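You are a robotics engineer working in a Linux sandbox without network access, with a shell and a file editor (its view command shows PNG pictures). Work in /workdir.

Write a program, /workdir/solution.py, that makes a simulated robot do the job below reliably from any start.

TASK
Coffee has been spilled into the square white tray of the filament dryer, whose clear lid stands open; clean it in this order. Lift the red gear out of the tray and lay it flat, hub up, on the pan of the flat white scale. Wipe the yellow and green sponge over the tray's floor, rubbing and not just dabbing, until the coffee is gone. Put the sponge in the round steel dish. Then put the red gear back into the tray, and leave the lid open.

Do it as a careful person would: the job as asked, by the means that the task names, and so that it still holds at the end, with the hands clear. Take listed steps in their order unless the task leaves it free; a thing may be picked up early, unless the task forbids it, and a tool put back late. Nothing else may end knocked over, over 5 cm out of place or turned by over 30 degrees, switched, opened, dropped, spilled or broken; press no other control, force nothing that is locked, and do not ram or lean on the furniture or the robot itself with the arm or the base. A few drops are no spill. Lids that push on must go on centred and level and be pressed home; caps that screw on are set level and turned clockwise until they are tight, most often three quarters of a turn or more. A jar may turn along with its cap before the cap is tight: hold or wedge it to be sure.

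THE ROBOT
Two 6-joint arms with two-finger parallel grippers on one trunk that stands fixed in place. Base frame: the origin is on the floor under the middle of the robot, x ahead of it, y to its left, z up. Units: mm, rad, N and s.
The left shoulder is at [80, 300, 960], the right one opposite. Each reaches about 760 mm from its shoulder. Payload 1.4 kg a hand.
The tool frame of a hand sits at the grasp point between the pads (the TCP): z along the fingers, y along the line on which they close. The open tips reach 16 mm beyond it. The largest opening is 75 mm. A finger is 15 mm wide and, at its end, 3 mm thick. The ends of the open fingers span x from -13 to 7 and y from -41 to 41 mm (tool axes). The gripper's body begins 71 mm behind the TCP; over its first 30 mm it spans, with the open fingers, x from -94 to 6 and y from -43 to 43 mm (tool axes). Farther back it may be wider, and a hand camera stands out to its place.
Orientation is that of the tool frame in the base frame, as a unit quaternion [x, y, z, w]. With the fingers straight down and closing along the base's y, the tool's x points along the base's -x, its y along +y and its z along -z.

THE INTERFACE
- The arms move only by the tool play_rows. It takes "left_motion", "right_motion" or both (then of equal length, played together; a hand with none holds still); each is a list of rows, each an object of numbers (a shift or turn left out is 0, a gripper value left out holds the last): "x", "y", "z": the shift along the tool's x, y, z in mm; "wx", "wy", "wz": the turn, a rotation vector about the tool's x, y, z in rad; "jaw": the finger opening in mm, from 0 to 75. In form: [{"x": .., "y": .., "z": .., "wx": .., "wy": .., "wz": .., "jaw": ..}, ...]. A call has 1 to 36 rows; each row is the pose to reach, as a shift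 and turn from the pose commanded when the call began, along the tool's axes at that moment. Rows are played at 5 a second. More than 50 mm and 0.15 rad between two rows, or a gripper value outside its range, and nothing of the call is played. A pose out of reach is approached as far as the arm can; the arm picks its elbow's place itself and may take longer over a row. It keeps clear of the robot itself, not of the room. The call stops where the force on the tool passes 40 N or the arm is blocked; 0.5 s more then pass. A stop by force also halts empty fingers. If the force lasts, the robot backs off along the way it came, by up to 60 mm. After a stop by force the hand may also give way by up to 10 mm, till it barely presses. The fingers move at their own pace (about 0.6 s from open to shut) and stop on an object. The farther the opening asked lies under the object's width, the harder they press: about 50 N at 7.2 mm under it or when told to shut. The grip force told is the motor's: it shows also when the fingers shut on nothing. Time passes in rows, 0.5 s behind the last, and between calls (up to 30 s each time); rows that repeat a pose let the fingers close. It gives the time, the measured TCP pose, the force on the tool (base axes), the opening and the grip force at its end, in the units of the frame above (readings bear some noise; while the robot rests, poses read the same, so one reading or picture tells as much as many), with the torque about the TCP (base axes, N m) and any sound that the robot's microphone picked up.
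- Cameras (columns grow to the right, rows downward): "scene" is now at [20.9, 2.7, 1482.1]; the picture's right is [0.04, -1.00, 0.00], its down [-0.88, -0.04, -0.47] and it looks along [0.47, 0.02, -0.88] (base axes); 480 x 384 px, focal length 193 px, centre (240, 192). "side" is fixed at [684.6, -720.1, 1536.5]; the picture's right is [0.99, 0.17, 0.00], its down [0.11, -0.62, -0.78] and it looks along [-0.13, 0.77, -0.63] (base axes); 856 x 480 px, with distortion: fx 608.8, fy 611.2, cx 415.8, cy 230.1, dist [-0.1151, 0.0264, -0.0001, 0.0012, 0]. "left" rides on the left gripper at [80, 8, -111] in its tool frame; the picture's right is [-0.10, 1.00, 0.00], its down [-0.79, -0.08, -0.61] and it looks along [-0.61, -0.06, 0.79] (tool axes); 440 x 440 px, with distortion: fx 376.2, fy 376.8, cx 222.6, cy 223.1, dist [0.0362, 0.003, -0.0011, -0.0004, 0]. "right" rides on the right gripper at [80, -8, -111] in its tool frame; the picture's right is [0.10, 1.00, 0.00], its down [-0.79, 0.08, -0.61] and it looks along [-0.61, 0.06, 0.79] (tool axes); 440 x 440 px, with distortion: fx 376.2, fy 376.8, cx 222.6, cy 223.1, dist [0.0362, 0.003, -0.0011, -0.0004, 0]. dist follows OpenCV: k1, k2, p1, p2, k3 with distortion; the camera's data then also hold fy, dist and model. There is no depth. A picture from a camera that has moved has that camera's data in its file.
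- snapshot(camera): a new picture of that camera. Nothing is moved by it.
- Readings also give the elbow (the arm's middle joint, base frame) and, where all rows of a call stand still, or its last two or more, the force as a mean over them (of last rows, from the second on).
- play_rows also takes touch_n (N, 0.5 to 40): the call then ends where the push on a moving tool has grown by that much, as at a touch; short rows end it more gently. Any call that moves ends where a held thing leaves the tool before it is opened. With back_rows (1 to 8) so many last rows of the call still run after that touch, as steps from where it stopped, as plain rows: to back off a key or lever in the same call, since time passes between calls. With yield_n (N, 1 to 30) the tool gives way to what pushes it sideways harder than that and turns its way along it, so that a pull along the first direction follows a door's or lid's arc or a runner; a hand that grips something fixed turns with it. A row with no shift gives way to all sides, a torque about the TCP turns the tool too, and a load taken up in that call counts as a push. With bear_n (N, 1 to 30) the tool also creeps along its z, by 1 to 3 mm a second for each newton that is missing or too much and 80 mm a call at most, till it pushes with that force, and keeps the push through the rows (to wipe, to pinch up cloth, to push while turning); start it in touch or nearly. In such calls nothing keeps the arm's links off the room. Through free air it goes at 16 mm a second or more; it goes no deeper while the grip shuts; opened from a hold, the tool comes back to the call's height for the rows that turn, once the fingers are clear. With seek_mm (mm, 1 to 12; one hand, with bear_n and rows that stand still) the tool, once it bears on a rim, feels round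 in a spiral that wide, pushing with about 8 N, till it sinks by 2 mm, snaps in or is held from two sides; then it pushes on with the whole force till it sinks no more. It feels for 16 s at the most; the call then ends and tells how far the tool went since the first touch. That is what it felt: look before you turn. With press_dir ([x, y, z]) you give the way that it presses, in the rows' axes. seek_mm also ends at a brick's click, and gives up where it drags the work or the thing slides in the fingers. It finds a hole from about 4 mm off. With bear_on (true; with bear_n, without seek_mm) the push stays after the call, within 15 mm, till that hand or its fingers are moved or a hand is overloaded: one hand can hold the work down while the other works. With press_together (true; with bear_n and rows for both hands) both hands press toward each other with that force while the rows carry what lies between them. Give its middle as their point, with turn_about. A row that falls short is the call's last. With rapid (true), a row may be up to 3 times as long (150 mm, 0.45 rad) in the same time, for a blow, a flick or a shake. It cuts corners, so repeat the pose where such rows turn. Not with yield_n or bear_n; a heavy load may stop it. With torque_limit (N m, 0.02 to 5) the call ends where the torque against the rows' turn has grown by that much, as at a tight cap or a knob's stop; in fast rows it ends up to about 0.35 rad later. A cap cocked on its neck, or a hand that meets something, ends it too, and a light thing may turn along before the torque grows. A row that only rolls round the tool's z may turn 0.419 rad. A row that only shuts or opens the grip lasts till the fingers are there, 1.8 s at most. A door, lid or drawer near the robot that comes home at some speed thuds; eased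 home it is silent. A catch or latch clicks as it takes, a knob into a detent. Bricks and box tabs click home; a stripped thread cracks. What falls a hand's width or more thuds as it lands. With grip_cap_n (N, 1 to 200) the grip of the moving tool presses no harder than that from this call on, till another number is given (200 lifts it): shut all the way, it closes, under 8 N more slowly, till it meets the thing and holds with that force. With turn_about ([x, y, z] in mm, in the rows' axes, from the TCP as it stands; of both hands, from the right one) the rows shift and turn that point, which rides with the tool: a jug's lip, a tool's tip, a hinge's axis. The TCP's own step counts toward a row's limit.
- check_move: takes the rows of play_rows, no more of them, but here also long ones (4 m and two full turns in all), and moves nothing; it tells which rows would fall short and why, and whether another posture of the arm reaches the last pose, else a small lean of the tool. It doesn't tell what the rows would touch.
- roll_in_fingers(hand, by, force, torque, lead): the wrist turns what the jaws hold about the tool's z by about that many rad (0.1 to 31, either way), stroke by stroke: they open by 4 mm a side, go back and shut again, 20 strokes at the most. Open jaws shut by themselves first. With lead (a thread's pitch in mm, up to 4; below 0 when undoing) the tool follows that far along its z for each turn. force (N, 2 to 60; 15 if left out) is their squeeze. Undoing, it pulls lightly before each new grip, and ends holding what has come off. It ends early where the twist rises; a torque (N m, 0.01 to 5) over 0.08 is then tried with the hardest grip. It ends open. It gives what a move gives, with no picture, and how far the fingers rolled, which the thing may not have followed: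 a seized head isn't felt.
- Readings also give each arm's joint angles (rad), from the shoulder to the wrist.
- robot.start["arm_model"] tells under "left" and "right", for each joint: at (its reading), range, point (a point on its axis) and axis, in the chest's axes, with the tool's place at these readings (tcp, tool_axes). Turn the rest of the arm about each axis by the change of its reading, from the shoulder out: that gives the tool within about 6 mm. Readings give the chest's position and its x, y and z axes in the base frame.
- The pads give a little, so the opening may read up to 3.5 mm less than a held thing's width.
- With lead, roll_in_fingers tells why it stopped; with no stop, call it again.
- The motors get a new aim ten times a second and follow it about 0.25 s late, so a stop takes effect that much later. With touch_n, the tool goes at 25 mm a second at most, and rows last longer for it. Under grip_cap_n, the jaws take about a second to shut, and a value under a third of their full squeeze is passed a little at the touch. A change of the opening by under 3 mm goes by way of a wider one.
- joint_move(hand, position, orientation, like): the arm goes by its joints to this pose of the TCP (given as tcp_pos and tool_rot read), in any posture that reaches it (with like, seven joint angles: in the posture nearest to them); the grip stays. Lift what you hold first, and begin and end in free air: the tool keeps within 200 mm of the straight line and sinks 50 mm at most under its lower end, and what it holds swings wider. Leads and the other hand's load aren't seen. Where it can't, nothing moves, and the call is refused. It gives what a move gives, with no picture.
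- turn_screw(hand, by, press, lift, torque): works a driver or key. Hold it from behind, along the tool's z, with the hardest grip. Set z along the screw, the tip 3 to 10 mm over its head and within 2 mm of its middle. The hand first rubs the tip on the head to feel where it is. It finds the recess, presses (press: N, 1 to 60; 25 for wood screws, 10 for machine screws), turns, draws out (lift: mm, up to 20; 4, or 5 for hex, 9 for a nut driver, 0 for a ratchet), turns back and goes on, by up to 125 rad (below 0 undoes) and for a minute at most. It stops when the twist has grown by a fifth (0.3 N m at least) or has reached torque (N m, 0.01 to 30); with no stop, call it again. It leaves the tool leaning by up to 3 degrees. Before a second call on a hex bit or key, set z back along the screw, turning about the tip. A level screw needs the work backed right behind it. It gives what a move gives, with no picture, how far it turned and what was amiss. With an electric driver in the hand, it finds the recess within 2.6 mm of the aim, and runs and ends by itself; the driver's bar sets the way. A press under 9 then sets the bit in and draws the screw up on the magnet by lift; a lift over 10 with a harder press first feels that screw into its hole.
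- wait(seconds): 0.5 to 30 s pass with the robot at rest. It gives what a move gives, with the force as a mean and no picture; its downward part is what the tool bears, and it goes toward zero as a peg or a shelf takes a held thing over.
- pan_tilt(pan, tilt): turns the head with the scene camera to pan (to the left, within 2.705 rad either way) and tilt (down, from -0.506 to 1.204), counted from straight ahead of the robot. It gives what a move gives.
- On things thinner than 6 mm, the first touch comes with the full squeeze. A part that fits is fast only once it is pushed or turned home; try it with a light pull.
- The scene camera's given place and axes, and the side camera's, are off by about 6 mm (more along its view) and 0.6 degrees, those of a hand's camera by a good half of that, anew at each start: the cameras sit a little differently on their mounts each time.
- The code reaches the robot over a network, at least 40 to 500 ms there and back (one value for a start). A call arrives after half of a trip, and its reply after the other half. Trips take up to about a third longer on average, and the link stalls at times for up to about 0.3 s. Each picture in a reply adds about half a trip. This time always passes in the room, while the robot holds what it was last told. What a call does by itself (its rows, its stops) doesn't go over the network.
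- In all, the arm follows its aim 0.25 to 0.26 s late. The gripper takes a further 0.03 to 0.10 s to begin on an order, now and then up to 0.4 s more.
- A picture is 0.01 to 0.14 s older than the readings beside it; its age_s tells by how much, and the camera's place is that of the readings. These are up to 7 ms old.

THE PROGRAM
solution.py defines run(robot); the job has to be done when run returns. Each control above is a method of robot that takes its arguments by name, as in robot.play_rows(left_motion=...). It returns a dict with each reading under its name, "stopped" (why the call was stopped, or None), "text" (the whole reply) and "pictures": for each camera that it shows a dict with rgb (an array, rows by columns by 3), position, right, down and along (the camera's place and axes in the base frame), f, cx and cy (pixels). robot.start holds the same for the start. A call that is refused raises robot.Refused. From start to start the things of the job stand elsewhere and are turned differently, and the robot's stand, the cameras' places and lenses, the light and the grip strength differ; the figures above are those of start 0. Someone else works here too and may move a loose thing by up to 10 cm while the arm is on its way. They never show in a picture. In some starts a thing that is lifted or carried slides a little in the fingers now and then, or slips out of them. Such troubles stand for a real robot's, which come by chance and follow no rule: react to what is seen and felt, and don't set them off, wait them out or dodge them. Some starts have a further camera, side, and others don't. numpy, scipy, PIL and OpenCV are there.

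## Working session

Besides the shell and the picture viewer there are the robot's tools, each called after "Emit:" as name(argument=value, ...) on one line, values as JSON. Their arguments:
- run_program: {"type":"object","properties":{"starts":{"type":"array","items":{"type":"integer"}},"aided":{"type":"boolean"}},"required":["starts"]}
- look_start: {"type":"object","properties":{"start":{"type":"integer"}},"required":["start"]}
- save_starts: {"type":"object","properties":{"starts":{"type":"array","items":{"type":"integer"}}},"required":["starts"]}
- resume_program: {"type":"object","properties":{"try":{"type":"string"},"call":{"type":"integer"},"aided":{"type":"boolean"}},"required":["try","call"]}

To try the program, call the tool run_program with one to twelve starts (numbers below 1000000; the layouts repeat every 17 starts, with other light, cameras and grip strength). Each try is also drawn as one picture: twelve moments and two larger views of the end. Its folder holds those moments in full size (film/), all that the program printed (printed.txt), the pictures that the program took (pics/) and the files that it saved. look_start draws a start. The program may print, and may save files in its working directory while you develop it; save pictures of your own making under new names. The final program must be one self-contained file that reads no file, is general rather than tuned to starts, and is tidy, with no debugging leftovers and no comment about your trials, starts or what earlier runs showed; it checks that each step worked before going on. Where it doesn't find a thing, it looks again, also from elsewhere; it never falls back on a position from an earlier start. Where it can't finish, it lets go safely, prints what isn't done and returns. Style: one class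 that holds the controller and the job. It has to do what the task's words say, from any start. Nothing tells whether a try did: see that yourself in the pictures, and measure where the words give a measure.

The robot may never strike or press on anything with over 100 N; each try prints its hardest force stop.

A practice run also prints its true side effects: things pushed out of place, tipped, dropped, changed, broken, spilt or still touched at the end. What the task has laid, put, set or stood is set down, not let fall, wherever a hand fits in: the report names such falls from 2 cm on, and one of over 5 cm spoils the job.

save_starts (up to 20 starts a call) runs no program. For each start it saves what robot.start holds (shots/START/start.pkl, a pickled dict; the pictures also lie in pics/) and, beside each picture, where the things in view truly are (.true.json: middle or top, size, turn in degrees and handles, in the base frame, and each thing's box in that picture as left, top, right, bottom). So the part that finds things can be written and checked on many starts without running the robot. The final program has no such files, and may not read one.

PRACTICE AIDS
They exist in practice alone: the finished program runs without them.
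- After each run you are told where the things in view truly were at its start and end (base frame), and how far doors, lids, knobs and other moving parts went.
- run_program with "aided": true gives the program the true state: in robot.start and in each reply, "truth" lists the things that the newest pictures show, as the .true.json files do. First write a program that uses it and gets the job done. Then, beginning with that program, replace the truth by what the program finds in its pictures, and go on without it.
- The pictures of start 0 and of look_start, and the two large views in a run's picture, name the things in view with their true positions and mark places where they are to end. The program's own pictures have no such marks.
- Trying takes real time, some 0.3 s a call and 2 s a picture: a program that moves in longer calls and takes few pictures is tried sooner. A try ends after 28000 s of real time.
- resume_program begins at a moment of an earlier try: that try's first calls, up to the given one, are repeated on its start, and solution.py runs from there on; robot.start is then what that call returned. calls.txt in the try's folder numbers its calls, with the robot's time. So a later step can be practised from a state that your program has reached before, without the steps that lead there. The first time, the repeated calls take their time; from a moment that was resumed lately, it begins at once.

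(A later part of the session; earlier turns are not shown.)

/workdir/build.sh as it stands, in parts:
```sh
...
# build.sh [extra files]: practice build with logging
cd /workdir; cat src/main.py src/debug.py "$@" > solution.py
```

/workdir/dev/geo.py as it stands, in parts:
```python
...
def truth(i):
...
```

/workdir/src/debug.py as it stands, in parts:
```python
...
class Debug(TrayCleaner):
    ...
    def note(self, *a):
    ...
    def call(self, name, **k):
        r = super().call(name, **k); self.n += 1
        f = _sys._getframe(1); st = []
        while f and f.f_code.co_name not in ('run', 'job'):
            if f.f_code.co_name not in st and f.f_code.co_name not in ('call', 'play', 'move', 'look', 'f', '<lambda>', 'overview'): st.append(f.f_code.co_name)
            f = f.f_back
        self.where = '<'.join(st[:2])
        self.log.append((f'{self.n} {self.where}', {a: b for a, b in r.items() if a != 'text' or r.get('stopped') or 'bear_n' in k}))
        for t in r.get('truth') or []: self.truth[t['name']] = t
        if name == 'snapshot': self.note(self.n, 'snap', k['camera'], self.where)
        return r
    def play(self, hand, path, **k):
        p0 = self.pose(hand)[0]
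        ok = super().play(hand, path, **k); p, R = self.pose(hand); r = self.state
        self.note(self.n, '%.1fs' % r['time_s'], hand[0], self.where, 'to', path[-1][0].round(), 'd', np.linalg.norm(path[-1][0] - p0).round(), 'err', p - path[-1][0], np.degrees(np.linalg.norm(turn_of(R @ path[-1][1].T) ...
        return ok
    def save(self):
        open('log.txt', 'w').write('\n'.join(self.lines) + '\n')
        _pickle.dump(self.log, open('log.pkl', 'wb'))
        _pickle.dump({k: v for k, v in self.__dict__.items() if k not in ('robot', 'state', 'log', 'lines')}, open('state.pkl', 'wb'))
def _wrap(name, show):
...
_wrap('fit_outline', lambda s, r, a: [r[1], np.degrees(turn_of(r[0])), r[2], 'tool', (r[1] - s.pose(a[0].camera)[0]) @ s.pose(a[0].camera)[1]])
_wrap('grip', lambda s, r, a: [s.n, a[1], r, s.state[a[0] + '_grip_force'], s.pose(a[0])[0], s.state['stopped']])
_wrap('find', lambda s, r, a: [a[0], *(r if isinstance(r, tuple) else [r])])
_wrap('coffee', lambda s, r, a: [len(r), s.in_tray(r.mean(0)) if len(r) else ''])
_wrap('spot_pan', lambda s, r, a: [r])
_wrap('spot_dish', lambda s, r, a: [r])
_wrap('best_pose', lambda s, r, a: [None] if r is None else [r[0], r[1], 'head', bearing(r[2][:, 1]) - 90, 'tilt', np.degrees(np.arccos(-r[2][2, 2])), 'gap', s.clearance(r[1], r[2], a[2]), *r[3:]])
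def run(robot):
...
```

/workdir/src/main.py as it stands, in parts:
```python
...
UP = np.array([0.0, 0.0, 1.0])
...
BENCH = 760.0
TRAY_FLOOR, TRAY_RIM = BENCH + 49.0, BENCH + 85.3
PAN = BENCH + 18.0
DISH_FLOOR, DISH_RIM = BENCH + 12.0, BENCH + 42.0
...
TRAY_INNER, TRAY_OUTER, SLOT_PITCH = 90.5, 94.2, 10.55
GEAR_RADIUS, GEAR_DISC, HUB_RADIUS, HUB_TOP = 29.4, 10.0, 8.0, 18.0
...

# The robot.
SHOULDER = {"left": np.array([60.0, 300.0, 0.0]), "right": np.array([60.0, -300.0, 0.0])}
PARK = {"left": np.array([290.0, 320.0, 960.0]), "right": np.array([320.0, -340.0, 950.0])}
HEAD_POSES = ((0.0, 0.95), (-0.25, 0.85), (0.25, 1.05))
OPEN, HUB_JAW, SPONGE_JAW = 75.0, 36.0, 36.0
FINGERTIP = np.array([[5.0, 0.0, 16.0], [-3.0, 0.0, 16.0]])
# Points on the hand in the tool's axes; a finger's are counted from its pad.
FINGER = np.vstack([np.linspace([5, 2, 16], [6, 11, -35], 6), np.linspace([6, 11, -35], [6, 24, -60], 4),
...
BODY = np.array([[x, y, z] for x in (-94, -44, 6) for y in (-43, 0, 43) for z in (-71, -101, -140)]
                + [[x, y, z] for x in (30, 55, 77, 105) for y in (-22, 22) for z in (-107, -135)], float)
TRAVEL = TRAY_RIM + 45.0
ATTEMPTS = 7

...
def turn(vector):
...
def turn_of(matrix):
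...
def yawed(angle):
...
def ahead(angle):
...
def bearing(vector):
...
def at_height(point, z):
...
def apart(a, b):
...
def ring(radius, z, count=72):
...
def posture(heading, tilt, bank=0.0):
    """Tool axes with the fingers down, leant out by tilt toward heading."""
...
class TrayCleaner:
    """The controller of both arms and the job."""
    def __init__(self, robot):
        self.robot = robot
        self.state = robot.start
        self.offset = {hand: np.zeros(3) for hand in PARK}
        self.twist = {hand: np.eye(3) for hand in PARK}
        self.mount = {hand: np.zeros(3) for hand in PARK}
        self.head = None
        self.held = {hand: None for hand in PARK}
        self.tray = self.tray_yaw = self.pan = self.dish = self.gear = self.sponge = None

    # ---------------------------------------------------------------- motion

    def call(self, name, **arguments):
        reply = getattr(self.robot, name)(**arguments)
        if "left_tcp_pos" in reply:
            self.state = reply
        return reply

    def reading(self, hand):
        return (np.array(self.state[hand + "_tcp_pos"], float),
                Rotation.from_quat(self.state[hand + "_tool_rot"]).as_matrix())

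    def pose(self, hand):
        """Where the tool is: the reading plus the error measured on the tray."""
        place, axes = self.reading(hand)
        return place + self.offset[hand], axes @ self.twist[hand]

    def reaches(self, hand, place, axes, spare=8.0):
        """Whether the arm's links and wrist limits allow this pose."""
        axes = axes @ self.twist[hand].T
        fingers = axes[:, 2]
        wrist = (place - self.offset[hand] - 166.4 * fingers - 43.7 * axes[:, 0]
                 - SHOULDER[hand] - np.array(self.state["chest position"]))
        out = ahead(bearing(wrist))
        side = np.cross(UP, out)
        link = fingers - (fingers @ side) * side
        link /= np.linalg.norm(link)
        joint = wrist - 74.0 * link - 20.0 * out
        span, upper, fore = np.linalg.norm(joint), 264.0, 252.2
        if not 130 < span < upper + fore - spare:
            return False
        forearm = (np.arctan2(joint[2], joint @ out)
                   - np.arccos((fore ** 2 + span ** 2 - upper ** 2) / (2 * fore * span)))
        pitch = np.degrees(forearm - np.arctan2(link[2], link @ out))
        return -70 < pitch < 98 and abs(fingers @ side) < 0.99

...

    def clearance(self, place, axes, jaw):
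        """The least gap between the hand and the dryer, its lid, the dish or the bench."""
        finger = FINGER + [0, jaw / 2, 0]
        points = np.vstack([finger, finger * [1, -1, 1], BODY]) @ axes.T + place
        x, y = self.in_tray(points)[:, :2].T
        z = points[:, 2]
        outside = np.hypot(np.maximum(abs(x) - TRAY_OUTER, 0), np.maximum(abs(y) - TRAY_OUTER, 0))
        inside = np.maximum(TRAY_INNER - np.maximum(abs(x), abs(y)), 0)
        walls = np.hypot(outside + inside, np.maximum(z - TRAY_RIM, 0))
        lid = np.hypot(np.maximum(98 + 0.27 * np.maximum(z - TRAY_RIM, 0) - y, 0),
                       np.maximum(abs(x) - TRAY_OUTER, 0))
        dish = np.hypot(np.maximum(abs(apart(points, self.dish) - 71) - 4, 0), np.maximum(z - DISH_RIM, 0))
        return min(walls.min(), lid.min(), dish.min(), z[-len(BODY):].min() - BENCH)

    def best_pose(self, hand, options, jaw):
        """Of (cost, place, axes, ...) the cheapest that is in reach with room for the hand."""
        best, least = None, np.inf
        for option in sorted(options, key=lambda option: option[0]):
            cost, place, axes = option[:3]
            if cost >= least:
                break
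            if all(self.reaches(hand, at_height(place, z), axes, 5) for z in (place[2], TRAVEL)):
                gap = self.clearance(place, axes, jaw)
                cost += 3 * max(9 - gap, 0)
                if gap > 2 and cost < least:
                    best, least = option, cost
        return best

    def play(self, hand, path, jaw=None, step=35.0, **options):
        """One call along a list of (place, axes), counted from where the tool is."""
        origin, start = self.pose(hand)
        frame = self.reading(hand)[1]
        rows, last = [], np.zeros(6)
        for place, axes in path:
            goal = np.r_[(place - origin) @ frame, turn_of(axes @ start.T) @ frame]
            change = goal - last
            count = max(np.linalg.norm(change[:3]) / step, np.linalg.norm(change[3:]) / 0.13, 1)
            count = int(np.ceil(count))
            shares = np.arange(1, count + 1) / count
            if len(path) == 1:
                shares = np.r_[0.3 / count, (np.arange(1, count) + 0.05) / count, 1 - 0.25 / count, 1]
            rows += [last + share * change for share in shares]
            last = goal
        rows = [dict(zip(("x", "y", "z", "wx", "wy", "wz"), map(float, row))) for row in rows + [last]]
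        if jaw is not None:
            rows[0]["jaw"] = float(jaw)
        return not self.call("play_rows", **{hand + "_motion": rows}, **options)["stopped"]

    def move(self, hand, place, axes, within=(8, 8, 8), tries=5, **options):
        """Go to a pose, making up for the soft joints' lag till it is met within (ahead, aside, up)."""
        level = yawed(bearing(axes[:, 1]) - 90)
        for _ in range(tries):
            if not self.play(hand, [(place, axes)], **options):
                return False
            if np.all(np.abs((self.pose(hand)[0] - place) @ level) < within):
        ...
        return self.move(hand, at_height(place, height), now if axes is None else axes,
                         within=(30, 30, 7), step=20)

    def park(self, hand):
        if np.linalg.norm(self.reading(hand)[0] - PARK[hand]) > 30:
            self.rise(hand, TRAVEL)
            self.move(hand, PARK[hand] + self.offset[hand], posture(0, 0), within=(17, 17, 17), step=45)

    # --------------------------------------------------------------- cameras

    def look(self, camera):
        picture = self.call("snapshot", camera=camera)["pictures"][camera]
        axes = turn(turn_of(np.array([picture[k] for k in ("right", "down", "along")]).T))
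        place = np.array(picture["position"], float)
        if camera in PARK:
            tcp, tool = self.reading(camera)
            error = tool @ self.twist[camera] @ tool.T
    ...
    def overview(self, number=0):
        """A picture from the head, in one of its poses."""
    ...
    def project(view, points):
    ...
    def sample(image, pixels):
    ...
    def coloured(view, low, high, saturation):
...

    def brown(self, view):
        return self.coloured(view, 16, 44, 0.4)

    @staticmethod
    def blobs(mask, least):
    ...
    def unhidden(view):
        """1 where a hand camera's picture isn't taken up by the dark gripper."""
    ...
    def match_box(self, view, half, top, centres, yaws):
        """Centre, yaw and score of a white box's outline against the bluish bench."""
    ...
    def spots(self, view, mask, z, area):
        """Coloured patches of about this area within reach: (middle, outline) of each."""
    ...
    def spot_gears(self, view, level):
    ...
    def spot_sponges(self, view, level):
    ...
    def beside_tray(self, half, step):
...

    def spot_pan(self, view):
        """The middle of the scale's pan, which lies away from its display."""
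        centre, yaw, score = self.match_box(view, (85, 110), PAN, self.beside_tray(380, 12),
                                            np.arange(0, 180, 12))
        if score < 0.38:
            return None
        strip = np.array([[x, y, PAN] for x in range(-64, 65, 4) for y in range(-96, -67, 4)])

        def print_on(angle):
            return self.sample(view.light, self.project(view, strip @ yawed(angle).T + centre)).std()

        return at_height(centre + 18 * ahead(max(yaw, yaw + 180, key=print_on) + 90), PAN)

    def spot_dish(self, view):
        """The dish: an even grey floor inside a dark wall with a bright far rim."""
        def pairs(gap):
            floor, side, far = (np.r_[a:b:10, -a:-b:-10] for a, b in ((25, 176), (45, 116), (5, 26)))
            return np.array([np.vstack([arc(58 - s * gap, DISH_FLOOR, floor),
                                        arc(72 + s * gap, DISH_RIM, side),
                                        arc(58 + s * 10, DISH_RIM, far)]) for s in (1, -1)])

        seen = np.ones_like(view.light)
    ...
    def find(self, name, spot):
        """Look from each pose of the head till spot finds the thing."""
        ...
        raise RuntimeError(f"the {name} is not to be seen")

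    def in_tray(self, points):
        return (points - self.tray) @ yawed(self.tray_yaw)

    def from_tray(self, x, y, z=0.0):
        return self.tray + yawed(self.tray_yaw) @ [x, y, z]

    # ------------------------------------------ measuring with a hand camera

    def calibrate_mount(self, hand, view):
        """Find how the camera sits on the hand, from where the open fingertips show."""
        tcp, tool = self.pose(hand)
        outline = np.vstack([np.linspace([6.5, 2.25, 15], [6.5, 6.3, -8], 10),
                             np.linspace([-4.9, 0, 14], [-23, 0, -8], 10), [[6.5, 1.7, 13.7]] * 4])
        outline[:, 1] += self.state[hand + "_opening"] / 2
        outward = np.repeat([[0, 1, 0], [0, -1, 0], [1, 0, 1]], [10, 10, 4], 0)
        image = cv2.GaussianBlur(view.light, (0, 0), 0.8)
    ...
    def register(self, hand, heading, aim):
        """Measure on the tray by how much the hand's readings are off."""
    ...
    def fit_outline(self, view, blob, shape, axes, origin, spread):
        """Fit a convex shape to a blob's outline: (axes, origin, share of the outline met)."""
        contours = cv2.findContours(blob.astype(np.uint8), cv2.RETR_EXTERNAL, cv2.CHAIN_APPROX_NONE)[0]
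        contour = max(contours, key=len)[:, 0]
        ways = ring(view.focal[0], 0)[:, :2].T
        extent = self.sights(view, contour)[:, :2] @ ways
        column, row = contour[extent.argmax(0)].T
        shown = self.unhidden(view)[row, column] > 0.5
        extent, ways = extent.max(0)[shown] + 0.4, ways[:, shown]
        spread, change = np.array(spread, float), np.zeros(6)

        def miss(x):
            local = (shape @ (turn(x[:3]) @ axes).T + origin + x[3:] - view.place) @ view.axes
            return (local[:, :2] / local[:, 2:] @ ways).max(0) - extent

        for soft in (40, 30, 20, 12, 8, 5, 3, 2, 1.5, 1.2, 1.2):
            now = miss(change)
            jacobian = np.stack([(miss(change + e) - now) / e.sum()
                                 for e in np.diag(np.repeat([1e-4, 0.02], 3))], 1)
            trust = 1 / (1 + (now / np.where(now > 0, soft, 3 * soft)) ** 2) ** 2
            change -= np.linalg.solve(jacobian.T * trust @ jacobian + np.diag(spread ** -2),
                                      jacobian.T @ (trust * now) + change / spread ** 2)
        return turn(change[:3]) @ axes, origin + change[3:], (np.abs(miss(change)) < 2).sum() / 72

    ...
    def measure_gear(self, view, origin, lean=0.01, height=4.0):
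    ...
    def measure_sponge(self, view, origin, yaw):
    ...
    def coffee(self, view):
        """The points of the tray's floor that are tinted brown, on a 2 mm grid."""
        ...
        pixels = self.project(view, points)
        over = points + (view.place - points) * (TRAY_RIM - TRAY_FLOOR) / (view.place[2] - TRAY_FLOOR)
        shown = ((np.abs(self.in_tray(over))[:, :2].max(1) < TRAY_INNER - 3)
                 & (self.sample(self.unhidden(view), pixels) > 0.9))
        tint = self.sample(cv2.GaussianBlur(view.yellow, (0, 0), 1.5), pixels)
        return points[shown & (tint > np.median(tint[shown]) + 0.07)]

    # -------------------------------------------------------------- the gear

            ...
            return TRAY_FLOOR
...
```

View /workdir/v/a.png

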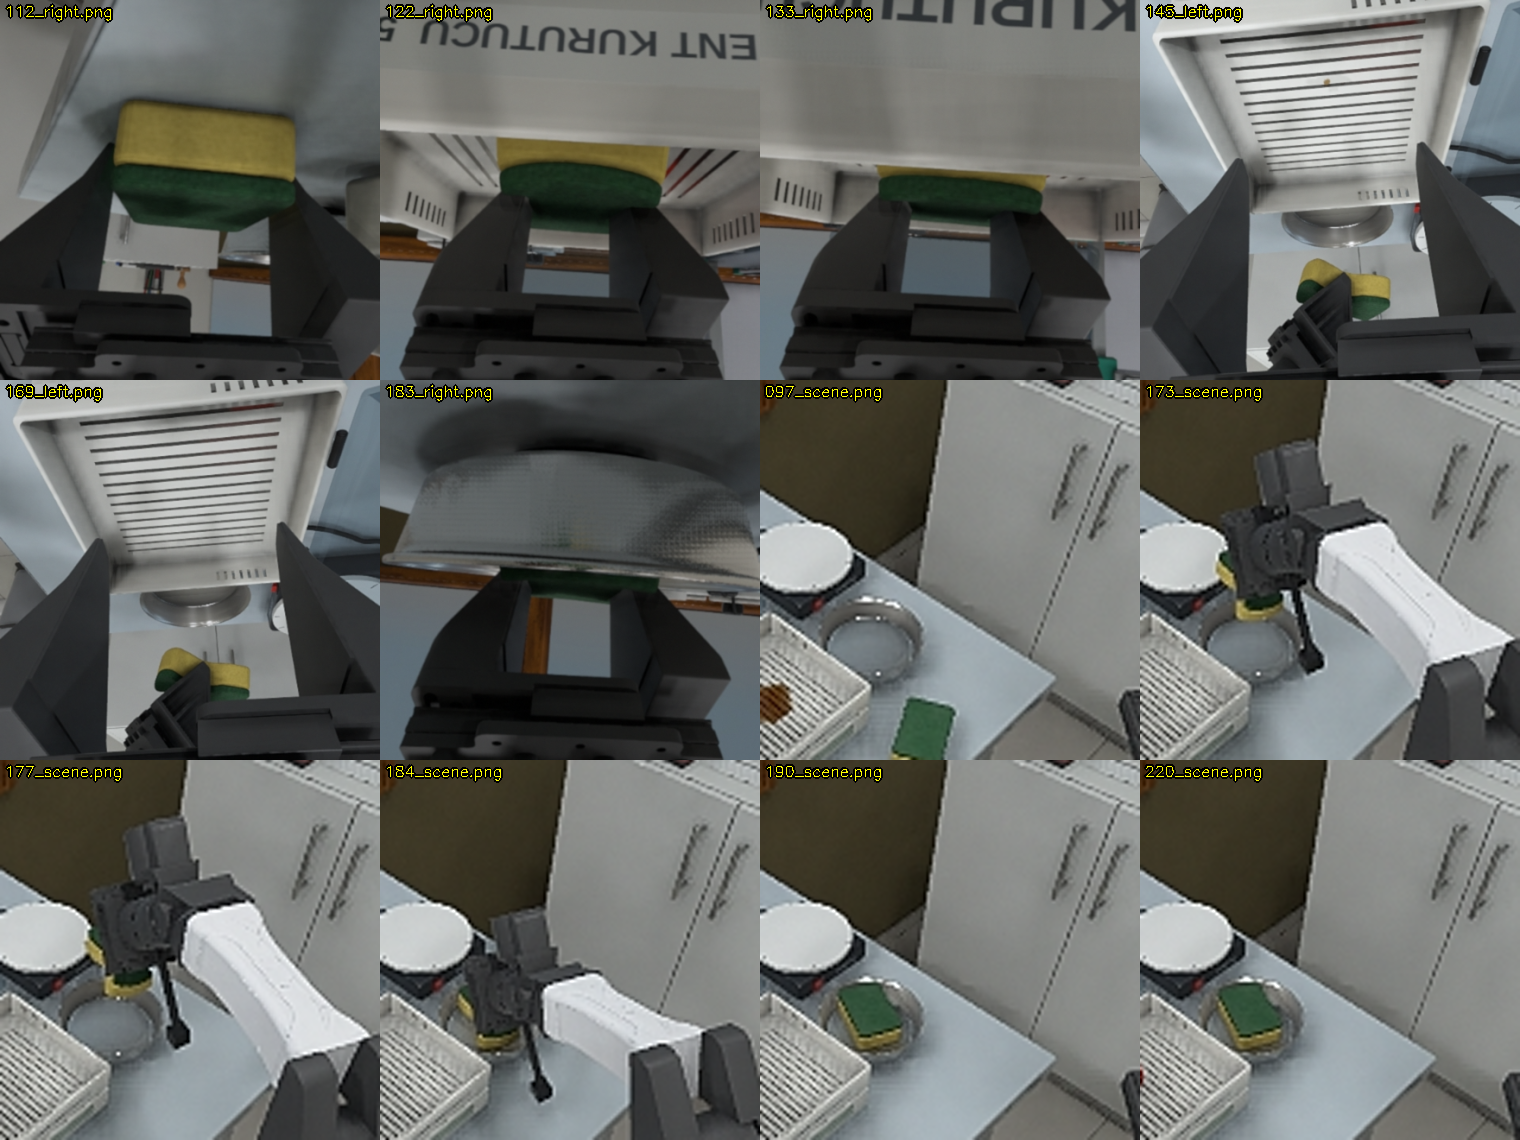

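```bash
cd /workdir; cp src/main.py src/main_v1.py; python3 - <<'E'
s=open('src/main.py').read()
def between(a,b,new):
    global s
    i=s.index(a);j=s.index(b,i) if b else len(s)
    s=s[:i]+new+s[j:]
def rep(a,b):
    global s
    assert s.count(a)==1,(a,s.count(a))
    s=s.replace(a,b)

between('# The robot.','PARK =','''# The robot. Joints, in rad: swing, lift, the elbow's bend, the wrist's pitch, yaw and roll.
SHOULDER = {"left": np.array([60.0, 300.0, 0.0]), "right": np.array([60.0, -300.0, 0.0])}
LINKS, WRIST_TO_TOOL = np.array([264.0, 252.2, 74.0]), np.array([43.7, 0.0, 166.4])
TOOL_ON_WRIST = np.array([[0.0, 0.0, 1.0], [0.0, 1.0, 0.0], [-1.0, 0.0, 0.0]])
JOINT_LIMITS = np.array([[-2.5, -3.0, 0.36, -1.22, -1.48, -2.0], [2.5, 0.44, 2.7, 1.72, 1.48, 2.0]])
EASY_BEND = 0.55
FRICTION = np.array([3.4, 15.5, 7.5, 5.5, 6.0, 5.0]) / 1000
STIFFNESS = np.array([62.0, 80.0, 80.0, 10.0, 10.0, 10.0])
''')
rep('OPEN, HUB_JAW, SPONGE_JAW = 75.0, 36.0, 36.0\n','OPEN, HUB_JAW, SPONGE_JAW = 75.0, 36.0, 36.0\nWIPING_FORCE = 5.0\n')
rep('TRAVEL = TRAY_RIM + 45.0\n','TRAVEL = TRAY_RIM + 45.0\n')
rep('''        self.held = {hand: None for hand in PARK}
        self.tray = self.tray_yaw = self.pan = self.dish = self.gear = self.sponge = None
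''','''        self.held = {hand: None for hand in PARK}
        self.aim, self.drag, self.trim = {}, {}, {}
        self.take_aim()
        self.tray = self.tray_yaw = self.pan = self.pan_yaw = self.dish = None
        self.gear = self.home = self.sponge = None
''')
between('    def call(self','    def reading(','''    def call(self, name, **arguments):
        reply = getattr(self.robot, name)(**arguments)
        if "left_tcp_pos" in reply:
            self.state = reply
            if reply["stopped"]:
                self.take_aim()
        return reply

    def take_aim(self):
        """At the start and after a stop, both arms are commanded to where they are."""
        for hand in PARK:
            self.aim[hand], self.drag[hand], self.trim[hand] = self.reading(hand), np.zeros(6), np.zeros(3)

''')
between('    def reaches(','    def clearance(','''    def joints(self, hand, place, axes):
        """The joint angles that bring the tool to this pose."""
        axes = axes @ self.twist[hand].T
        wrist = (place - self.offset[hand] - axes @ WRIST_TO_TOOL
                 - SHOULDER[hand] - self.state["chest position"])
        local = yawed(-bearing(wrist)) @ axes @ TOOL_ON_WRIST.T
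        dip = np.arctan2(-local[2, 0], local[0, 0])
        upper, fore, link = LINKS
        out, down = np.hypot(*wrist[:2]) - 20 - link * np.cos(dip), -wrist[2] - link * np.sin(dip)
        bend = np.arccos(np.clip((out ** 2 + down ** 2 - upper ** 2 - fore ** 2) / (2 * upper * fore), -1, 1))
        lift = np.arctan2(down, out) - np.arctan2(fore * np.sin(bend), upper + fore * np.cos(bend))
        return np.array([np.radians(bearing(wrist)), lift, bend, dip - lift - bend,
                         np.arcsin(local[1, 0]), np.arctan2(-local[1, 2], local[1, 1])])

    def reading_at(self, hand, joints):
        """The pose that the tool reads at these joint angles."""
        swing, dips = turn(joints[0] * UP), np.cumsum(joints[1:4])
        axes = swing @ Rotation.from_euler("YZX", [dips[2], *joints[4:]]).as_matrix() @ TOOL_ON_WRIST
        wrist = swing @ [20 + LINKS @ np.cos(dips), 0, -LINKS @ np.sin(dips)]
        return SHOULDER[hand] + self.state["chest position"] + wrist + axes @ WRIST_TO_TOOL, axes

    def give(self, hand, joints, force):
        """How far the soft joints give where the tool pushes with this force."""
        levers = np.array([self.reading_at(hand, joints + step)[0] for step in np.eye(6) / 1000])
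        return (levers - self.reading_at(hand, joints)[0]) @ force / STIFFNESS

    def ease(self, hand, place, axes):
        """The elbow's bend in this pose, or 0 where the arm can't take it."""
        joints = self.joints(hand, place, axes)
        return joints[2] * np.all((JOINT_LIMITS[0] < joints) & (joints < JOINT_LIMITS[1]))

    def leant(self, hand, place, axes):
        """These axes, leant outward by as much as it takes to reach the place."""
        hinge = ahead(bearing(place - SHOULDER[hand]) - 90)
        leans = (turn(angle * hinge) @ axes for angle in np.arange(0, 0.6, 0.01))
        return next((lean for lean in leans if self.ease(hand, place, lean)), axes)

    def least_tilt(self, hand, places, heading, start=0):
        """The most upright lean from start on with which all places are reached with ease."""
        return next((tilt for tilt in range(start, 72)
                     if min(self.ease(hand, p, posture(heading, tilt)) for p in places) > EASY_BEND), 72)

''')
between('    def best_pose(','    # --------------------------------------------------------------- cameras','''    def best_pose(self, hand, options, jaw):
        """Of (cost, place, axes, ...) the cheapest that is in reach with room for the hand."""
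        best, least = None, np.inf
        for option in sorted(options, key=lambda option: option[0]):
            cost, place, axes = option[:3]
            if cost >= least:
                break
            bend = self.ease(hand, place, axes)
            if bend:
                gap = self.clearance(place, axes, jaw)
                cost += 3 * max(9 - gap, 0) + 40 * max(EASY_BEND - bend, 0)
                if gap > 2 and cost < least:
                    best, least = option, cost
        return best

    def send(self, hand, aims, jaw):
        """Command these poses in turn. False if the call was stopped."""
        origin, frame = self.aim[hand]
        rows, last = [], np.zeros(6)
        for place, axes in aims:
            change = np.r_[(place - origin) @ frame, turn_of(frame.T @ axes)] - last
            count = int(max(np.linalg.norm(change[:3]) / 48, np.linalg.norm(change[3:]) / 0.14)) + 1
            rows += [last + change * (k + 1) / count for k in range(count)]
            last = rows[-1]
        rows = [dict(zip(("x", "y", "z", "wx", "wy", "wz"), map(float, row))) for row in rows]
        if jaw is not None:
            rows[0]["jaw"] = float(jaw)
        self.aim[hand] = aims[-1]
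        return not self.call("play_rows", **{hand + "_motion": rows})["stopped"]

    def play(self, hand, path, jaw=None, step=35.0, press=0.0):
        """Go along a list of (place, axes), leading each joint by its friction and by the downward press."""
        last = self.pose(hand)
        joints, aims = self.joints(hand, *last), []
        for place, axes in path:
            shift, spin = place - last[0], turn_of(axes @ last[1].T)
            count = int(max(np.linalg.norm(shift) / step, np.linalg.norm(spin) / 0.13)) + 1
            shares = np.arange(1, count + 1) / count
            if len(path) == 1:
                shares = np.r_[0.3 / count, (np.arange(1, count) + 0.05) / count, 1 - 0.25 / count, 1]
            for share in shares:
                point = last[0] + share * shift
                before, joints = joints, self.joints(hand, point, self.leant(hand, point, turn(share * spin) @ last[1]))
                self.drag[hand] = np.clip(self.drag[hand] + 12 * (joints - before), -FRICTION, FRICTION)
                lead = self.drag[hand] + (self.give(hand, joints, -press * UP) if press else 0)
                aim = self.reading_at(hand, joints + lead)
                aims.append((aim[0] + self.trim[hand], aim[1]))
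            last = place, axes
        return self.send(hand, aims + aims[-1:], jaw)

    def move(self, hand, place, axes, within=(8, 8, 8), tries=4, **options):
        """Go through free air till a pose is met within (ahead, aside, up). False if held back."""
        level = yawed(bearing(axes[:, 1]) - 90)
        for _ in range(tries):
            if not self.play(hand, [(place, axes)], **options):
                return False
            miss = place - self.pose(hand)[0]
            if np.linalg.norm(miss) > 20:
                return False
            self.trim[hand] = np.clip(self.trim[hand] + 0.6 * miss, -8, 8)
            if np.all(np.abs(miss @ level) < within):
                break
        return True

    def touch_down(self, hand, place, axes, depths):
        """Aim deeper and deeper under this pose till the tool stops following."""
        for depth in depths:
            if not self.play(hand, [(place - depth * UP, axes)], step=8):
                return False
            if self.pose(hand)[0][2] - place[2] + depth > 6:
                break
        return True

    def grip(self, hand, jaw, **options):
        self.call("play_rows", **{hand + "_motion": [{"jaw": float(jaw)}] * 3}, **options)
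        return self.state[hand + "_opening"]

    def rise(self, hand, height, axes=None):
        place, now = self.pose(hand)
        return place[2] > height - 6 or self.move(
            hand, at_height(place, height), now if axes is None else axes, within=(15, 15, 7), step=20)

    def park(self, hand):
        for _ in range(3):
            if np.linalg.norm(self.reading(hand)[0] - PARK[hand]) > 30 and self.rise(hand, TRAVEL):
                self.move(hand, PARK[hand] + self.offset[hand], posture(0, 0), within=(17, 17, 17), step=45)

''')
between('    def spot_pan(','    def spot_dish(','''    def spot_pan(self, view):
        """The middle of the scale's pan, and the heading from the display to it."""
        centre, yaw, score = self.match_box(view, (85, 110), PAN, self.beside_tray(380, 12),
                                            np.arange(0, 180, 12))
        if score < 0.38:
            return None
        strip = np.array([[y, x, PAN] for x in range(-64, 65, 4) for y in range(-96, -67, 4)])

        def likelihood(angle):
            if self.pan_yaw is not None:
                return ahead(angle) @ ahead(self.pan_yaw)
            return self.sample(view.light, self.project(view, strip @ yawed(angle).T + centre)).std()

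        heading = max(yaw + 90, yaw - 90, key=likelihood)
        return at_height(centre + 18 * ahead(heading), PAN), heading

''')
rep('''    # ------------------------------------------ measuring with a hand camera
''','''    def in_sight(self, view, points):
        """Which points are not hidden by the walls of the tray that they lie in."""
        over = points + (view.place - points) * (TRAY_RIM - points[:, 2:]) / (view.place[2] - points[:, 2:])
        inside, clear = (np.abs(self.in_tray(p))[:, :2].max(1) < TRAY_INNER - 3 for p in (points, over))
        return ~inside | (clear & (view.place[2] > TRAY_RIM))

    # ------------------------------------------ measuring with a hand camera
''')
rep('''        shown = self.unhidden(view)[row, column] > 0.5
''','''        points = shape @ axes.T + origin
        outermost = points[(self.project(view, points) @ ways).argmax(0)]
        shown = (self.unhidden(view)[row, column] > 0.5) & self.in_sight(view, outermost)
        if shown.sum() < 20:
            return axes, origin, 0.0
''')
rep('''        over = points + (view.place - points) * (TRAY_RIM - TRAY_FLOOR) / (view.place[2] - TRAY_FLOOR)
        shown = ((np.abs(self.in_tray(over))[:, :2].max(1) < TRAY_INNER - 3)
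                 & (self.sample(self.unhidden(view), pixels) > 0.9))
''','''        shown = self.in_sight(view, points) & (self.sample(self.unhidden(view), pixels) > 0.9)
''')
rep('''    def brown(self, view):
        return self.coloured(view, 16, 44, 0.4)

''','')
between('    # -------------------------------------------------------------- the gear',None,'''    # ------------------------------------------------------- handling things

    def level_at(self, point):
        """The height of what a thing lies on at this place."""
        if np.abs(self.in_tray(point)[:2]).max() < TRAY_OUTER:
            return TRAY_FLOOR
        if np.all(np.abs((point - self.pan) @ yawed(self.pan_yaw) + [18, 0, 0])[:2] < (110, 85)):
            return PAN
        return DISH_FLOOR if apart(point, self.dish) < 65 else BENCH

    def nearest(self, spots, near):
        """Of the spots on each level, the one that fits its level and lies nearest."""
        found = [spot for level in (TRAY_FLOOR, PAN, DISH_FLOOR, BENCH) for spot in spots(level)
                 if apart(spot[0], near) < 300]
        return min(found, default=None,
                   key=lambda spot: apart(spot[0], near) + 5 * abs(self.level_at(spot[0]) - spot[0][2]))

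    def holds(self, hand):
        """Whether the hand still has what it took: the gear's hub or the squeezed sponge."""
        if self.held[hand] is None:
            return False
        return 9 < self.state["left_opening"] < 21 if hand == "left" else self.state["right_grip_force"] > 2

    def take_hold(self, hand, thing, jaw, **options):
        """Close the fingers on the thing, and note how it sits in them."""
        self.grip(hand, jaw, **options)
        place, axes = self.pose(hand)
        self.held[hand] = SimpleNamespace(place=place, axes=axes, thing=(thing - place) @ axes,
                                          tilt=int(np.degrees(np.arccos(-axes[2, 2]))))
        return self.holds(hand)

    def carry(self, hand, place, axes):
        """Take what is held, clear of the tray's rim, to over this pose."""
        height = TRAY_RIM + (22 if hand == "left" else 32) - (axes @ self.held[hand].thing)[2]
        over = at_height(place, height)
        if apart(over, self.pose(hand)[0]) < 10:
            return self.rise(hand, height, axes) and self.holds(hand)
        return (self.rise(hand, height) and self.holds(hand)
                and self.move(hand, over, axes, step=30) and self.holds(hand))

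    def set_down(self, hand, place, axes, depths):
        """Lower what is held till it rests. False if it is lost, or meets something too early."""
        return (self.move(hand, place + 16 * UP, axes, within=(4, 4, 8), step=18) and self.holds(hand)
                and self.touch_down(hand, place, axes, depths) and self.holds(hand)
                and self.pose(hand)[0][2] < place[2] + 20)

    def let_go(self, hand):
        """Stop pressing, open the fingers, and take the hand out of the head's sight."""
        jaw = HUB_JAW if hand == "left" else OPEN
        if self.held[hand] is not None:
            self.play(hand, [self.pose(hand)])
            self.held[hand] = None
        self.grip(hand, jaw)
        self.park(hand)

    def handle(self, hand, take, action):
        """Do something with a thing in the hand, picking it up anew whenever it gets lost."""
        for _ in range(ATTEMPTS):
            if (self.holds(hand) or take()) and action():
                return
            if not self.holds(hand):
                self.let_go(hand)
        raise RuntimeError(f"the {hand} hand did not manage its step")

    # -------------------------------------------------------------- the gear

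    def find_gear(self):
        self.gear = self.find("gear", lambda view: self.nearest(
            lambda level: [(gear,) for gear in self.spot_gears(view, level)], self.gear))[0]

    @staticmethod
    def over_hub(gear, axes):
        """The tool's place with the hub between its fingertips, and these on the disc."""
        return at_height(gear - axes @ [-1.0, 0.0, 7.0], gear[2] + GEAR_DISC - (FINGERTIP @ axes[2]).min())

    def gear_posture(self, goal):
        """A posture that suits both the gear's place and its goal."""
        options = []
        for swing in range(-45, 61, 15):
            for tilt in range(12, 54, 2):
                for bank in (0, 8):
                    axes = posture(self.tray_yaw + swing, tilt, bank)
                    if self.ease("left", self.over_hub(goal, axes), axes) > 0.45:
                        options.append((tilt + abs(swing) / 3 + bank, self.over_hub(self.gear, axes), axes))
        best = self.best_pose("left", options, HUB_JAW)
        if best is None:
            raise RuntimeError("the gear lies where the hand can't get at it")
        return best[2]

    def take_gear(self, goal):
        """Pinch the gear's hub, steering by the hand's camera. False if that didn't work."""
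        self.find_gear()
        hand, axes, planned = "left", self.gear_posture(goal), self.gear
        level = yawed(bearing(axes[:, 1]) - 90)
        if not (self.rise(hand, TRAVEL)
                and self.move(hand, at_height(self.gear - 10 * level[:, 0], TRAVEL), axes, jaw=HUB_JAW)):
            return False
        heights = [22, 9]
        for _ in range(7):
            view = self.look(hand)
            seen = self.measure_gear(view, self.gear)
            if seen is not None:
                self.gear = seen[1]
            elif self.in_sight(view, ring(GEAR_RADIUS, GEAR_DISC) + self.gear).mean() > 0.6:
                return False
            if apart(self.gear, planned) > 20:
                return False
            place = self.over_hub(self.gear, axes)
            tool = self.pose(hand)[0]
            miss = np.abs((tool - place) @ level)
            if heights or miss[0] > 3 or miss[1] > 6:
                above = place + (heights.pop(0) if heights else 7) * UP
                if tool[2] > TRAY_RIM + 25 and self.gear[2] < TRAY_FLOOR - 15:
                    self.move(hand, at_height(above, TRAY_RIM + 15), axes)
                if not self.move(hand, above, axes, within=(2, 4, 4), step=15):
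                    return False
            elif miss[2] < 3:
                return self.take_hold(hand, self.gear, 0, grip_cap_n=35)
            elif not self.play(hand, [(place - 2 * UP, axes)], step=8):
                return False
        return False

    def lay_gear(self, goal):
        """Set the held gear down at the place that goal() tells, and see that it lies there."""
        hand, held = "left", self.held["left"]
        place = None
        for _ in range(4):
            before, place = place, goal() - held.axes @ held.thing
            if before is not None and apart(place, before) < 12:
                break
            self.gear = goal()
            if not self.carry(hand, place, held.axes):
                return False
        if not self.set_down(hand, place, held.axes, (8, 16, 24)):
            return False
        self.let_go(hand)
        self.find_gear()
        return apart(self.gear, goal()) < 35

    def put_gear(self, goal):
        self.handle("left", lambda: self.take_gear(goal()), lambda: self.lay_gear(goal))

    def on_pan(self):
        """The pan's middle, as the head sees it now."""
        pan = self.spot_pan(self.overview())
        if pan is not None and 10 < apart(pan[0], self.pan) < 140:
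            self.pan, self.pan_yaw = pan
        return self.pan

    # ------------------------------------------------------------ the sponge

    def find_sponge(self):
        self.sponge, yaw = self.find("sponge", lambda view: self.nearest(
            lambda level: self.spot_sponges(view, level), self.sponge))
        return yaw

    def wiping_tilt(self, back):
        heading = self.tray_yaw + 85
        places = [self.tray - back * ahead(heading) + 25 * side * ahead(heading + 90) + 23 * UP
                  for side in (-1, 1)]
        return self.least_tilt("right", places, heading)

    def sponge_grasp(self, yaw):
        """Heading, lean and grip point (behind the middle) that also suit the tray and the dish."""
        radial = bearing(self.dish - SHOULDER["right"])
        over_dish = at_height(self.dish - 18 * ahead(radial), DISH_RIM)
        far = self.least_tilt("right", [over_dish], radial)
        back = np.interp(far, (50, 68), (8, 22))
        wanted = min(max(self.wiping_tilt(back), far - 6), 46)
        options = []
        for heading in (yaw, yaw + 180):
            swing = abs((heading - radial + 180) % 360 - 180)
            for tilt in range(0, 64):
                for grip in (back, 0):
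                    place = self.sponge - grip * ahead(heading) + 23 * UP
                    options.append((abs(tilt - wanted) + (back - grip) / 2 + swing / 10, place,
                                    posture(heading, tilt), heading, tilt, grip, swing))
        best = self.best_pose("right", [option for option in options if option[6] < 125], OPEN)
        if best is None:
            raise RuntimeError("the sponge lies where the hand can't get at it")
        return best[3:6]

    def take_sponge(self):
        """Pinch the sponge across its width, steering by the hand's camera."""
        hand = "right"
        heading, tilt, back = self.sponge_grasp(self.find_sponge())
        planned, yaw = self.sponge, heading
        above = at_height(self.sponge - (back + 35) * ahead(heading), max(TRAVEL, self.sponge[2] + 100))
        if not (self.rise(hand, TRAVEL) and self.move(hand, above, posture(heading, min(tilt, 32)), jaw=OPEN)):
            return False
        heights = [50, 28]
        for _ in range(6):
            seen = self.measure_sponge(self.look(hand), self.sponge, heading)
            if seen is None:
                return False
            self.sponge, heading = seen[1], bearing(seen[0][:, 0])
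            if apart(self.sponge, planned) > 25 or abs((heading - yaw + 180) % 360 - 180) > 20:
                return False
            axes = posture(heading, tilt)
            place = self.sponge - back * ahead(heading) + 23 * UP
            aside = abs((self.pose(hand)[0] - place) @ ahead(heading + 90))
            if not heights and aside < 2:
                break
            height = heights.pop(0) if heights else 28
            if not self.move(hand, place + height * UP, axes, within=(6, 1.5, 4), step=18):
                return False
        for height, within in ((12, (6, 2, 5)), (0, (6, 3, 2.5))):
            if not self.move(hand, place + height * UP, axes, within=within, tries=3, step=12):
                return False
        return self.take_hold(hand, self.sponge, SPONGE_JAW)

    def rub(self, spot):
        """Press the sponge on the tray's floor and rub it to and fro over this spot."""
        hand, held, heading = "right", self.held["right"], self.tray_yaw + 85
        back = (held.axes @ held.thing) @ ahead(bearing(held.axes[:, 1]) - 90)
        axes = posture(heading, max(held.tilt, self.wiping_tilt(back)))
        x, y = self.in_tray(spot)[:2]
        place = self.from_tray(np.clip(x, -16, 16), np.clip(y - 5, -20, 12), 23) - back * ahead(heading)
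        self.sponge = self.tray
        if not (self.carry(hand, place, axes) and self.move(hand, place + 14 * UP, axes, step=18)
                and self.play(hand, [(place, axes)], step=6, press=WIPING_FORCE / 2)):
            return False
        for strokes in (((-30, -8), (30, -8), (-30, 0), (30, 0), (0, 8)),
                        ((-30, 8), (30, 8), (-30, 0), (-16, -14), (16, 12), (0, 0))):
            path = [(place + yawed(self.tray_yaw) @ [x, y, 0], axes) for x, y in strokes]
            if not (self.holds(hand) and self.play(hand, path, step=15, press=WIPING_FORCE)):
                return False
        return self.play(hand, [(place + 20 * UP, axes)], step=10) and self.holds(hand)

    def inspect_tray(self):
        """The coffee that the left hand's camera sees on the tray's floor."""
        stain = self.coffee(self.register("left", self.tray_yaw, self.tray))
        self.park("left")
        return stain

    def wipe(self):
        stain = self.coffee(self.register("right", self.tray_yaw + 90, self.from_tray(0, -20)))
        self.park("right")
        for _ in range(5):
            spot = stain.mean(0) if len(stain) else self.tray
            self.handle("right", self.take_sponge,
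                        lambda: self.rub(spot) and self.carry("right", *self.dish_pose()))
            stain = self.inspect_tray()
            if len(stain) < 3:
                return
        raise RuntimeError("coffee is left in the tray")

    def dish_pose(self):
        """The pose that holds the sponge lowest and most central in the dish."""
        held, radial = self.held["right"], bearing(self.dish - SHOULDER["right"])
        options = []
        for swing in range(-40, 41, 8):
            for tilt in range(held.tilt - 4, 74, 2):
                axes = posture(radial + swing, tilt)
                lowest = BENCH + 7 - (BODY @ axes[2]).min()
                for short in (0, 5, 10, 15, 20, 25):
                    place = self.dish - axes @ held.thing - short * ahead(radial)
                    gap = max(lowest - place[2], 0)
                    cost = gap + short + 0.3 * abs(tilt - held.tilt) + 0.1 * abs(swing)
                    options.append((cost, place + gap * UP, axes))
        best = self.best_pose("right", options, OPEN)
        if best is None:
            raise RuntimeError("the dish stands out of reach")
        return best[1:3]

    def dish_has_moved(self):
        """Look for the dish under the held sponge; where in doubt, lift that out of the line of sight."""
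        dish = self.spot_dish(self.overview())
        if dish is not None and apart(dish, self.dish) < 28:
            return False
        self.rise("right", TRAVEL + 70)
        dish = self.spot_dish(self.overview())
        if dish is None or not 15 < apart(dish, self.dish) < 140:
            return False
        self.dish = dish
        return True

    def lay_sponge(self):
        """Set the held sponge down in the dish, and see that it lies there."""
        hand = "right"
        self.sponge = self.dish
        place, axes = self.dish_pose()
        if not self.carry(hand, place, axes) or self.dish_has_moved():
            return False
        room = place[2] + (BODY @ axes[2]).min() - BENCH
        if not self.set_down(hand, place, axes, (0, min(room - 5, 9))):
            return False
        self.let_go(hand)
        self.find_sponge()
        return apart(self.sponge, self.dish) < 38

    # --------------------------------------------------------------- the job

    def survey(self):
        for hand in PARK:
            self.park(hand)
        self.tray, self.tray_yaw = self.find("tray", self.spot_tray)
        self.pan, self.pan_yaw = self.find("scale", self.spot_pan)
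        self.dish = self.find("dish", self.spot_dish)
        self.gear, self.sponge = self.tray, (self.tray + self.dish) / 2
        self.find_gear()
        self.find_sponge()
        self.home = (self.gear + self.tray) / 2
        self.register("left", self.tray_yaw, self.home)
        self.park("left")

    def job(self):
        self.survey()
        self.put_gear(self.on_pan)
        self.wipe()
        self.handle("right", self.take_sponge, self.lay_sponge)
        self.put_gear(lambda: self.home)


def run(robot):
    TrayCleaner(robot).job()
''')
open('src/main.py','w').write(s)
d=open('src/debug.py').read()
d=d.replace("_wrap('spot_pan', lambda s, r, a: [r])","_wrap('spot_pan', lambda s, r, a: r or [r])")
d=d.replace("'gap', s.clearance(r[1], r[2], a[2]),","'gap', s.clearance(r[1], r[2], a[2]), 'bend', s.ease(a[0], r[1], r[2]),")
d=d.replace("r['stopped'] or '')\n","'bend', self.joints(hand, p, R)[2], (r['stopped'] or '')[:75])\n")
d=d.replace("s.state['stopped']])","(s.state['stopped'] or '')[:75]])")
d=d.replace("not in ('call', 'play',","not in ('call', 'send', 'handle', 'play',")
d=d.replace("""    def save(self):""","""    def set_down(self, hand, *a):
        self.look(hand); ok = super().set_down(hand, *a); self.look(hand); self.look('scene'); self.note('    set_down', ok, 'rest', self.pose(hand)[0][2] - a[0][2]); return ok
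    def save(self):""")
open('src/debug.py','w').write(d)
E
python3 -m pyflakes src/main.py 2>&1 | head; python3 -c "import ast;ast.parse(open('src/main.py').read())"
```

```text
python3.13: No module named pyflakes
```

```bash
cd /workdir; cat > dev/ed.py <<'E'
class Ed:
    def __init__(s,f='/workdir/src/main.py'): s.f=f;s.s=open(f).read()
    def between(s,a,b,new):
        assert s.s.count(a)==1,(a,s.s.count(a))
        i=s.s.index(a);j=s.s.index(b,i+1) if b else len(s.s)
        s.s=s.s[:i]+new+s.s[j:]
    def rep(s,a,b):
        assert s.s.count(a)==1,(a,s.s.count(a))
        s.s=s.s.replace(a,b)
    def __enter__(s): return s
    def __exit__(s,t,*a):
        if t is None: compile(s.s,s.f,'exec');open(s.f,'w').write(s.s)
E
python3 - <<'E'
import sys;sys.path.insert(0,'dev')
from ed import Ed
with Ed() as e:
    e.between('''        place = None
        for _ in range(4):''','''        if not self.set_down(hand, place, held.axes''','''        for _ in range(3):
            self.gear = goal()
            place = self.gear - held.axes @ held.thing
            if not self.carry(hand, place, held.axes):
                return False
            if apart(goal(), self.gear) < 10:
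                break
''')
    e.between('    def dish_has_moved(','        self.let_go(hand)\n        self.find_sponge()','''    def dish_has_moved(self):
        """Lift the held sponge out of the head's line of sight, and look for the dish anew."""
        self.rise("right", TRAVEL + 70)
        dish = self.spot_dish(self.overview())
        if dish is None or not 12 < apart(dish, self.dish) < 140:
            return False
        self.dish = dish
        return True

    def lay_sponge(self):
        """Set the held sponge down in the dish, and see that it lies there."""
        hand = "right"
        self.sponge = self.dish
        place, axes = self.dish_pose()
        if not self.carry(hand, place, axes):
            return False
        dish = self.spot_dish(self.overview())
        if (dish is None or apart(dish, self.dish) > 28) and self.dish_has_moved():
            return False
        room = place[2] + (BODY @ axes[2]).min() - BENCH
        if not self.set_down(hand, place, axes, (0, min(room - 5, 9))):
            if self.holds(hand):
                self.dish_has_moved()
            return False
''')
E
cat > dev/plan.py <<'E'
import sys;sys.path[:0]=['dev','src']
from main import *
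from geo import truth
import pickle,time
np.set_printoptions(precision=0,suppress=True,linewidth=200)
class Fake:
    def __init__(s,i): s.start=pickle.load(open(f'shots/{i}/start.pkl','rb'))
ht=lambda R:'h%4.0f t%3.0f'%(bearing(R[:,1])-90,np.degrees(np.arccos(-R[2,2])))
for i in range(17):
    T=truth(i);c=TrayCleaner(Fake(i));g=lambda n:np.array(T[n].get('middle',T[n].get('top')),float)
    c.tray=g('dryer chamber');c.tray_yaw=-45;c.pan=g('parts scale pan');c.pan_yaw=45;c.dish=at_height(g('marble dish'),DISH_FLOOR);c.gear=at_height(g('printed gear'),TRAY_FLOOR);c.sponge=at_height(g('sponge'),BENCH)
    c.home=(c.gear+c.tray)/2;t=time.process_time()
    R=c.gear_posture(c.pan);p=c.over_hub(c.gear,R);o=f'{i:2} gear {ht(R)} b{c.ease("left",p,R):.2f} g{c.clearance(p,R,36):3.0f}'
    c.gear=c.pan;R=c.gear_posture(c.home);p=c.over_hub(c.home,R);o+=f' | back {ht(R)} b{c.ease("left",p,R):.2f} g{c.clearance(p,R,36):3.0f}'
    view=c.look.__func__(SimpleNamespace(call=lambda *a,**k:c.state),'scene');_,yaw=min(c.spot_sponges(view,BENCH),key=lambda s:apart(s[0],c.sponge),default=(0,-20))
    h,tl,back=c.sponge_grasp(yaw);R=posture(h,tl);p=c.sponge-back*ahead(h)+23*UP;o+=f' | sponge {ht(R)} back{back:3.0f} b{c.ease("right",p,R):.2f} g{c.clearance(p,R,75):3.0f}'
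    c.held['right']=SimpleNamespace(thing=(c.sponge-p)@R,tilt=tl)
    R=posture(40,max(tl,c.wiping_tilt(back)));p=c.tray-back*ahead(40)+23*UP
    o+=f' | wipe {ht(R)} g{min(c.clearance(p+yawed(-45)@[x,y,0],R,36) for x in (-45,45) for y in (-25,25)):3.0f}'
    p,R=c.dish_pose();s=p+R@c.held['right'].thing-c.dish
    print(o+f' | dish {ht(R)} b{c.ease("right",p,R):.2f} g{c.clearance(p,R,75):3.0f} {s} {time.process_time()-t:.1f}s')
E
python3 dev/plan.py
```

```text
Traceback (most recent call last):
  File "/workdir/dev/plan.py", line 11, in <module>
    c.tray=g('dryer chamber');c.tray_yaw=-45;c.pan=g('parts scale pan');c.pan_yaw=45;c.dish=at_height(g('marble dish'),DISH_FLOOR);c.gear=at_height(g('printed gear'),TRAY_FLOOR);c.sponge=at_height(g('sponge'),BENCH)
                                                                                            ~~~~~~~~~^^^^^^^^^^^^^^^^^^^^^^^^^^^^^
  File "/workdir/src/main.py", line 71, in at_height
    return np.array([point[0], point[1], z], float)
                     ~~~~~^^^
IndexError: too many indices for array: array is 0-dimensional, but 1 were indexed
```

```bash
cd /workdir; python3 -c "
import sys;sys.path[:0]=['dev']
from geo import truth
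T=truth(0)
for k in ('marble dish','sponge','dryer chamber','printed gear'):print(T[k])"
```

```text
{'name': 'marble dish', 'centre': [770.0, -131.0, 781.0], 'size': [150.0, 146.0, 42.0], 'yaw': 38.0, 'tilt': 0, 'foot_top_z': [760.0, 802.0]}
{'name': 'sponge', 'centre': [573.0, -151.0, 776.0], 'corners': [[613.0, -114.0, 763.0], [555.0, -100.0, 763.0], [533.0, -187.0, 777.0], [592.0, -201.0, 763.0]], 'top_z': 792.0}
{'name': 'dryer chamber', 'top': [566.0, 71.0, 809.0], 'size': [176.0, 176.0], 'yaw': -45.0}
{'name': 'printed gear', 'centre': [566.0, 134.0, 818.0], 'size': [57.0, 57.0, 18.0], 'yaw': -45.0, 'tilt': 0, 'foot_top_z': [809.0, 827.0]}
```

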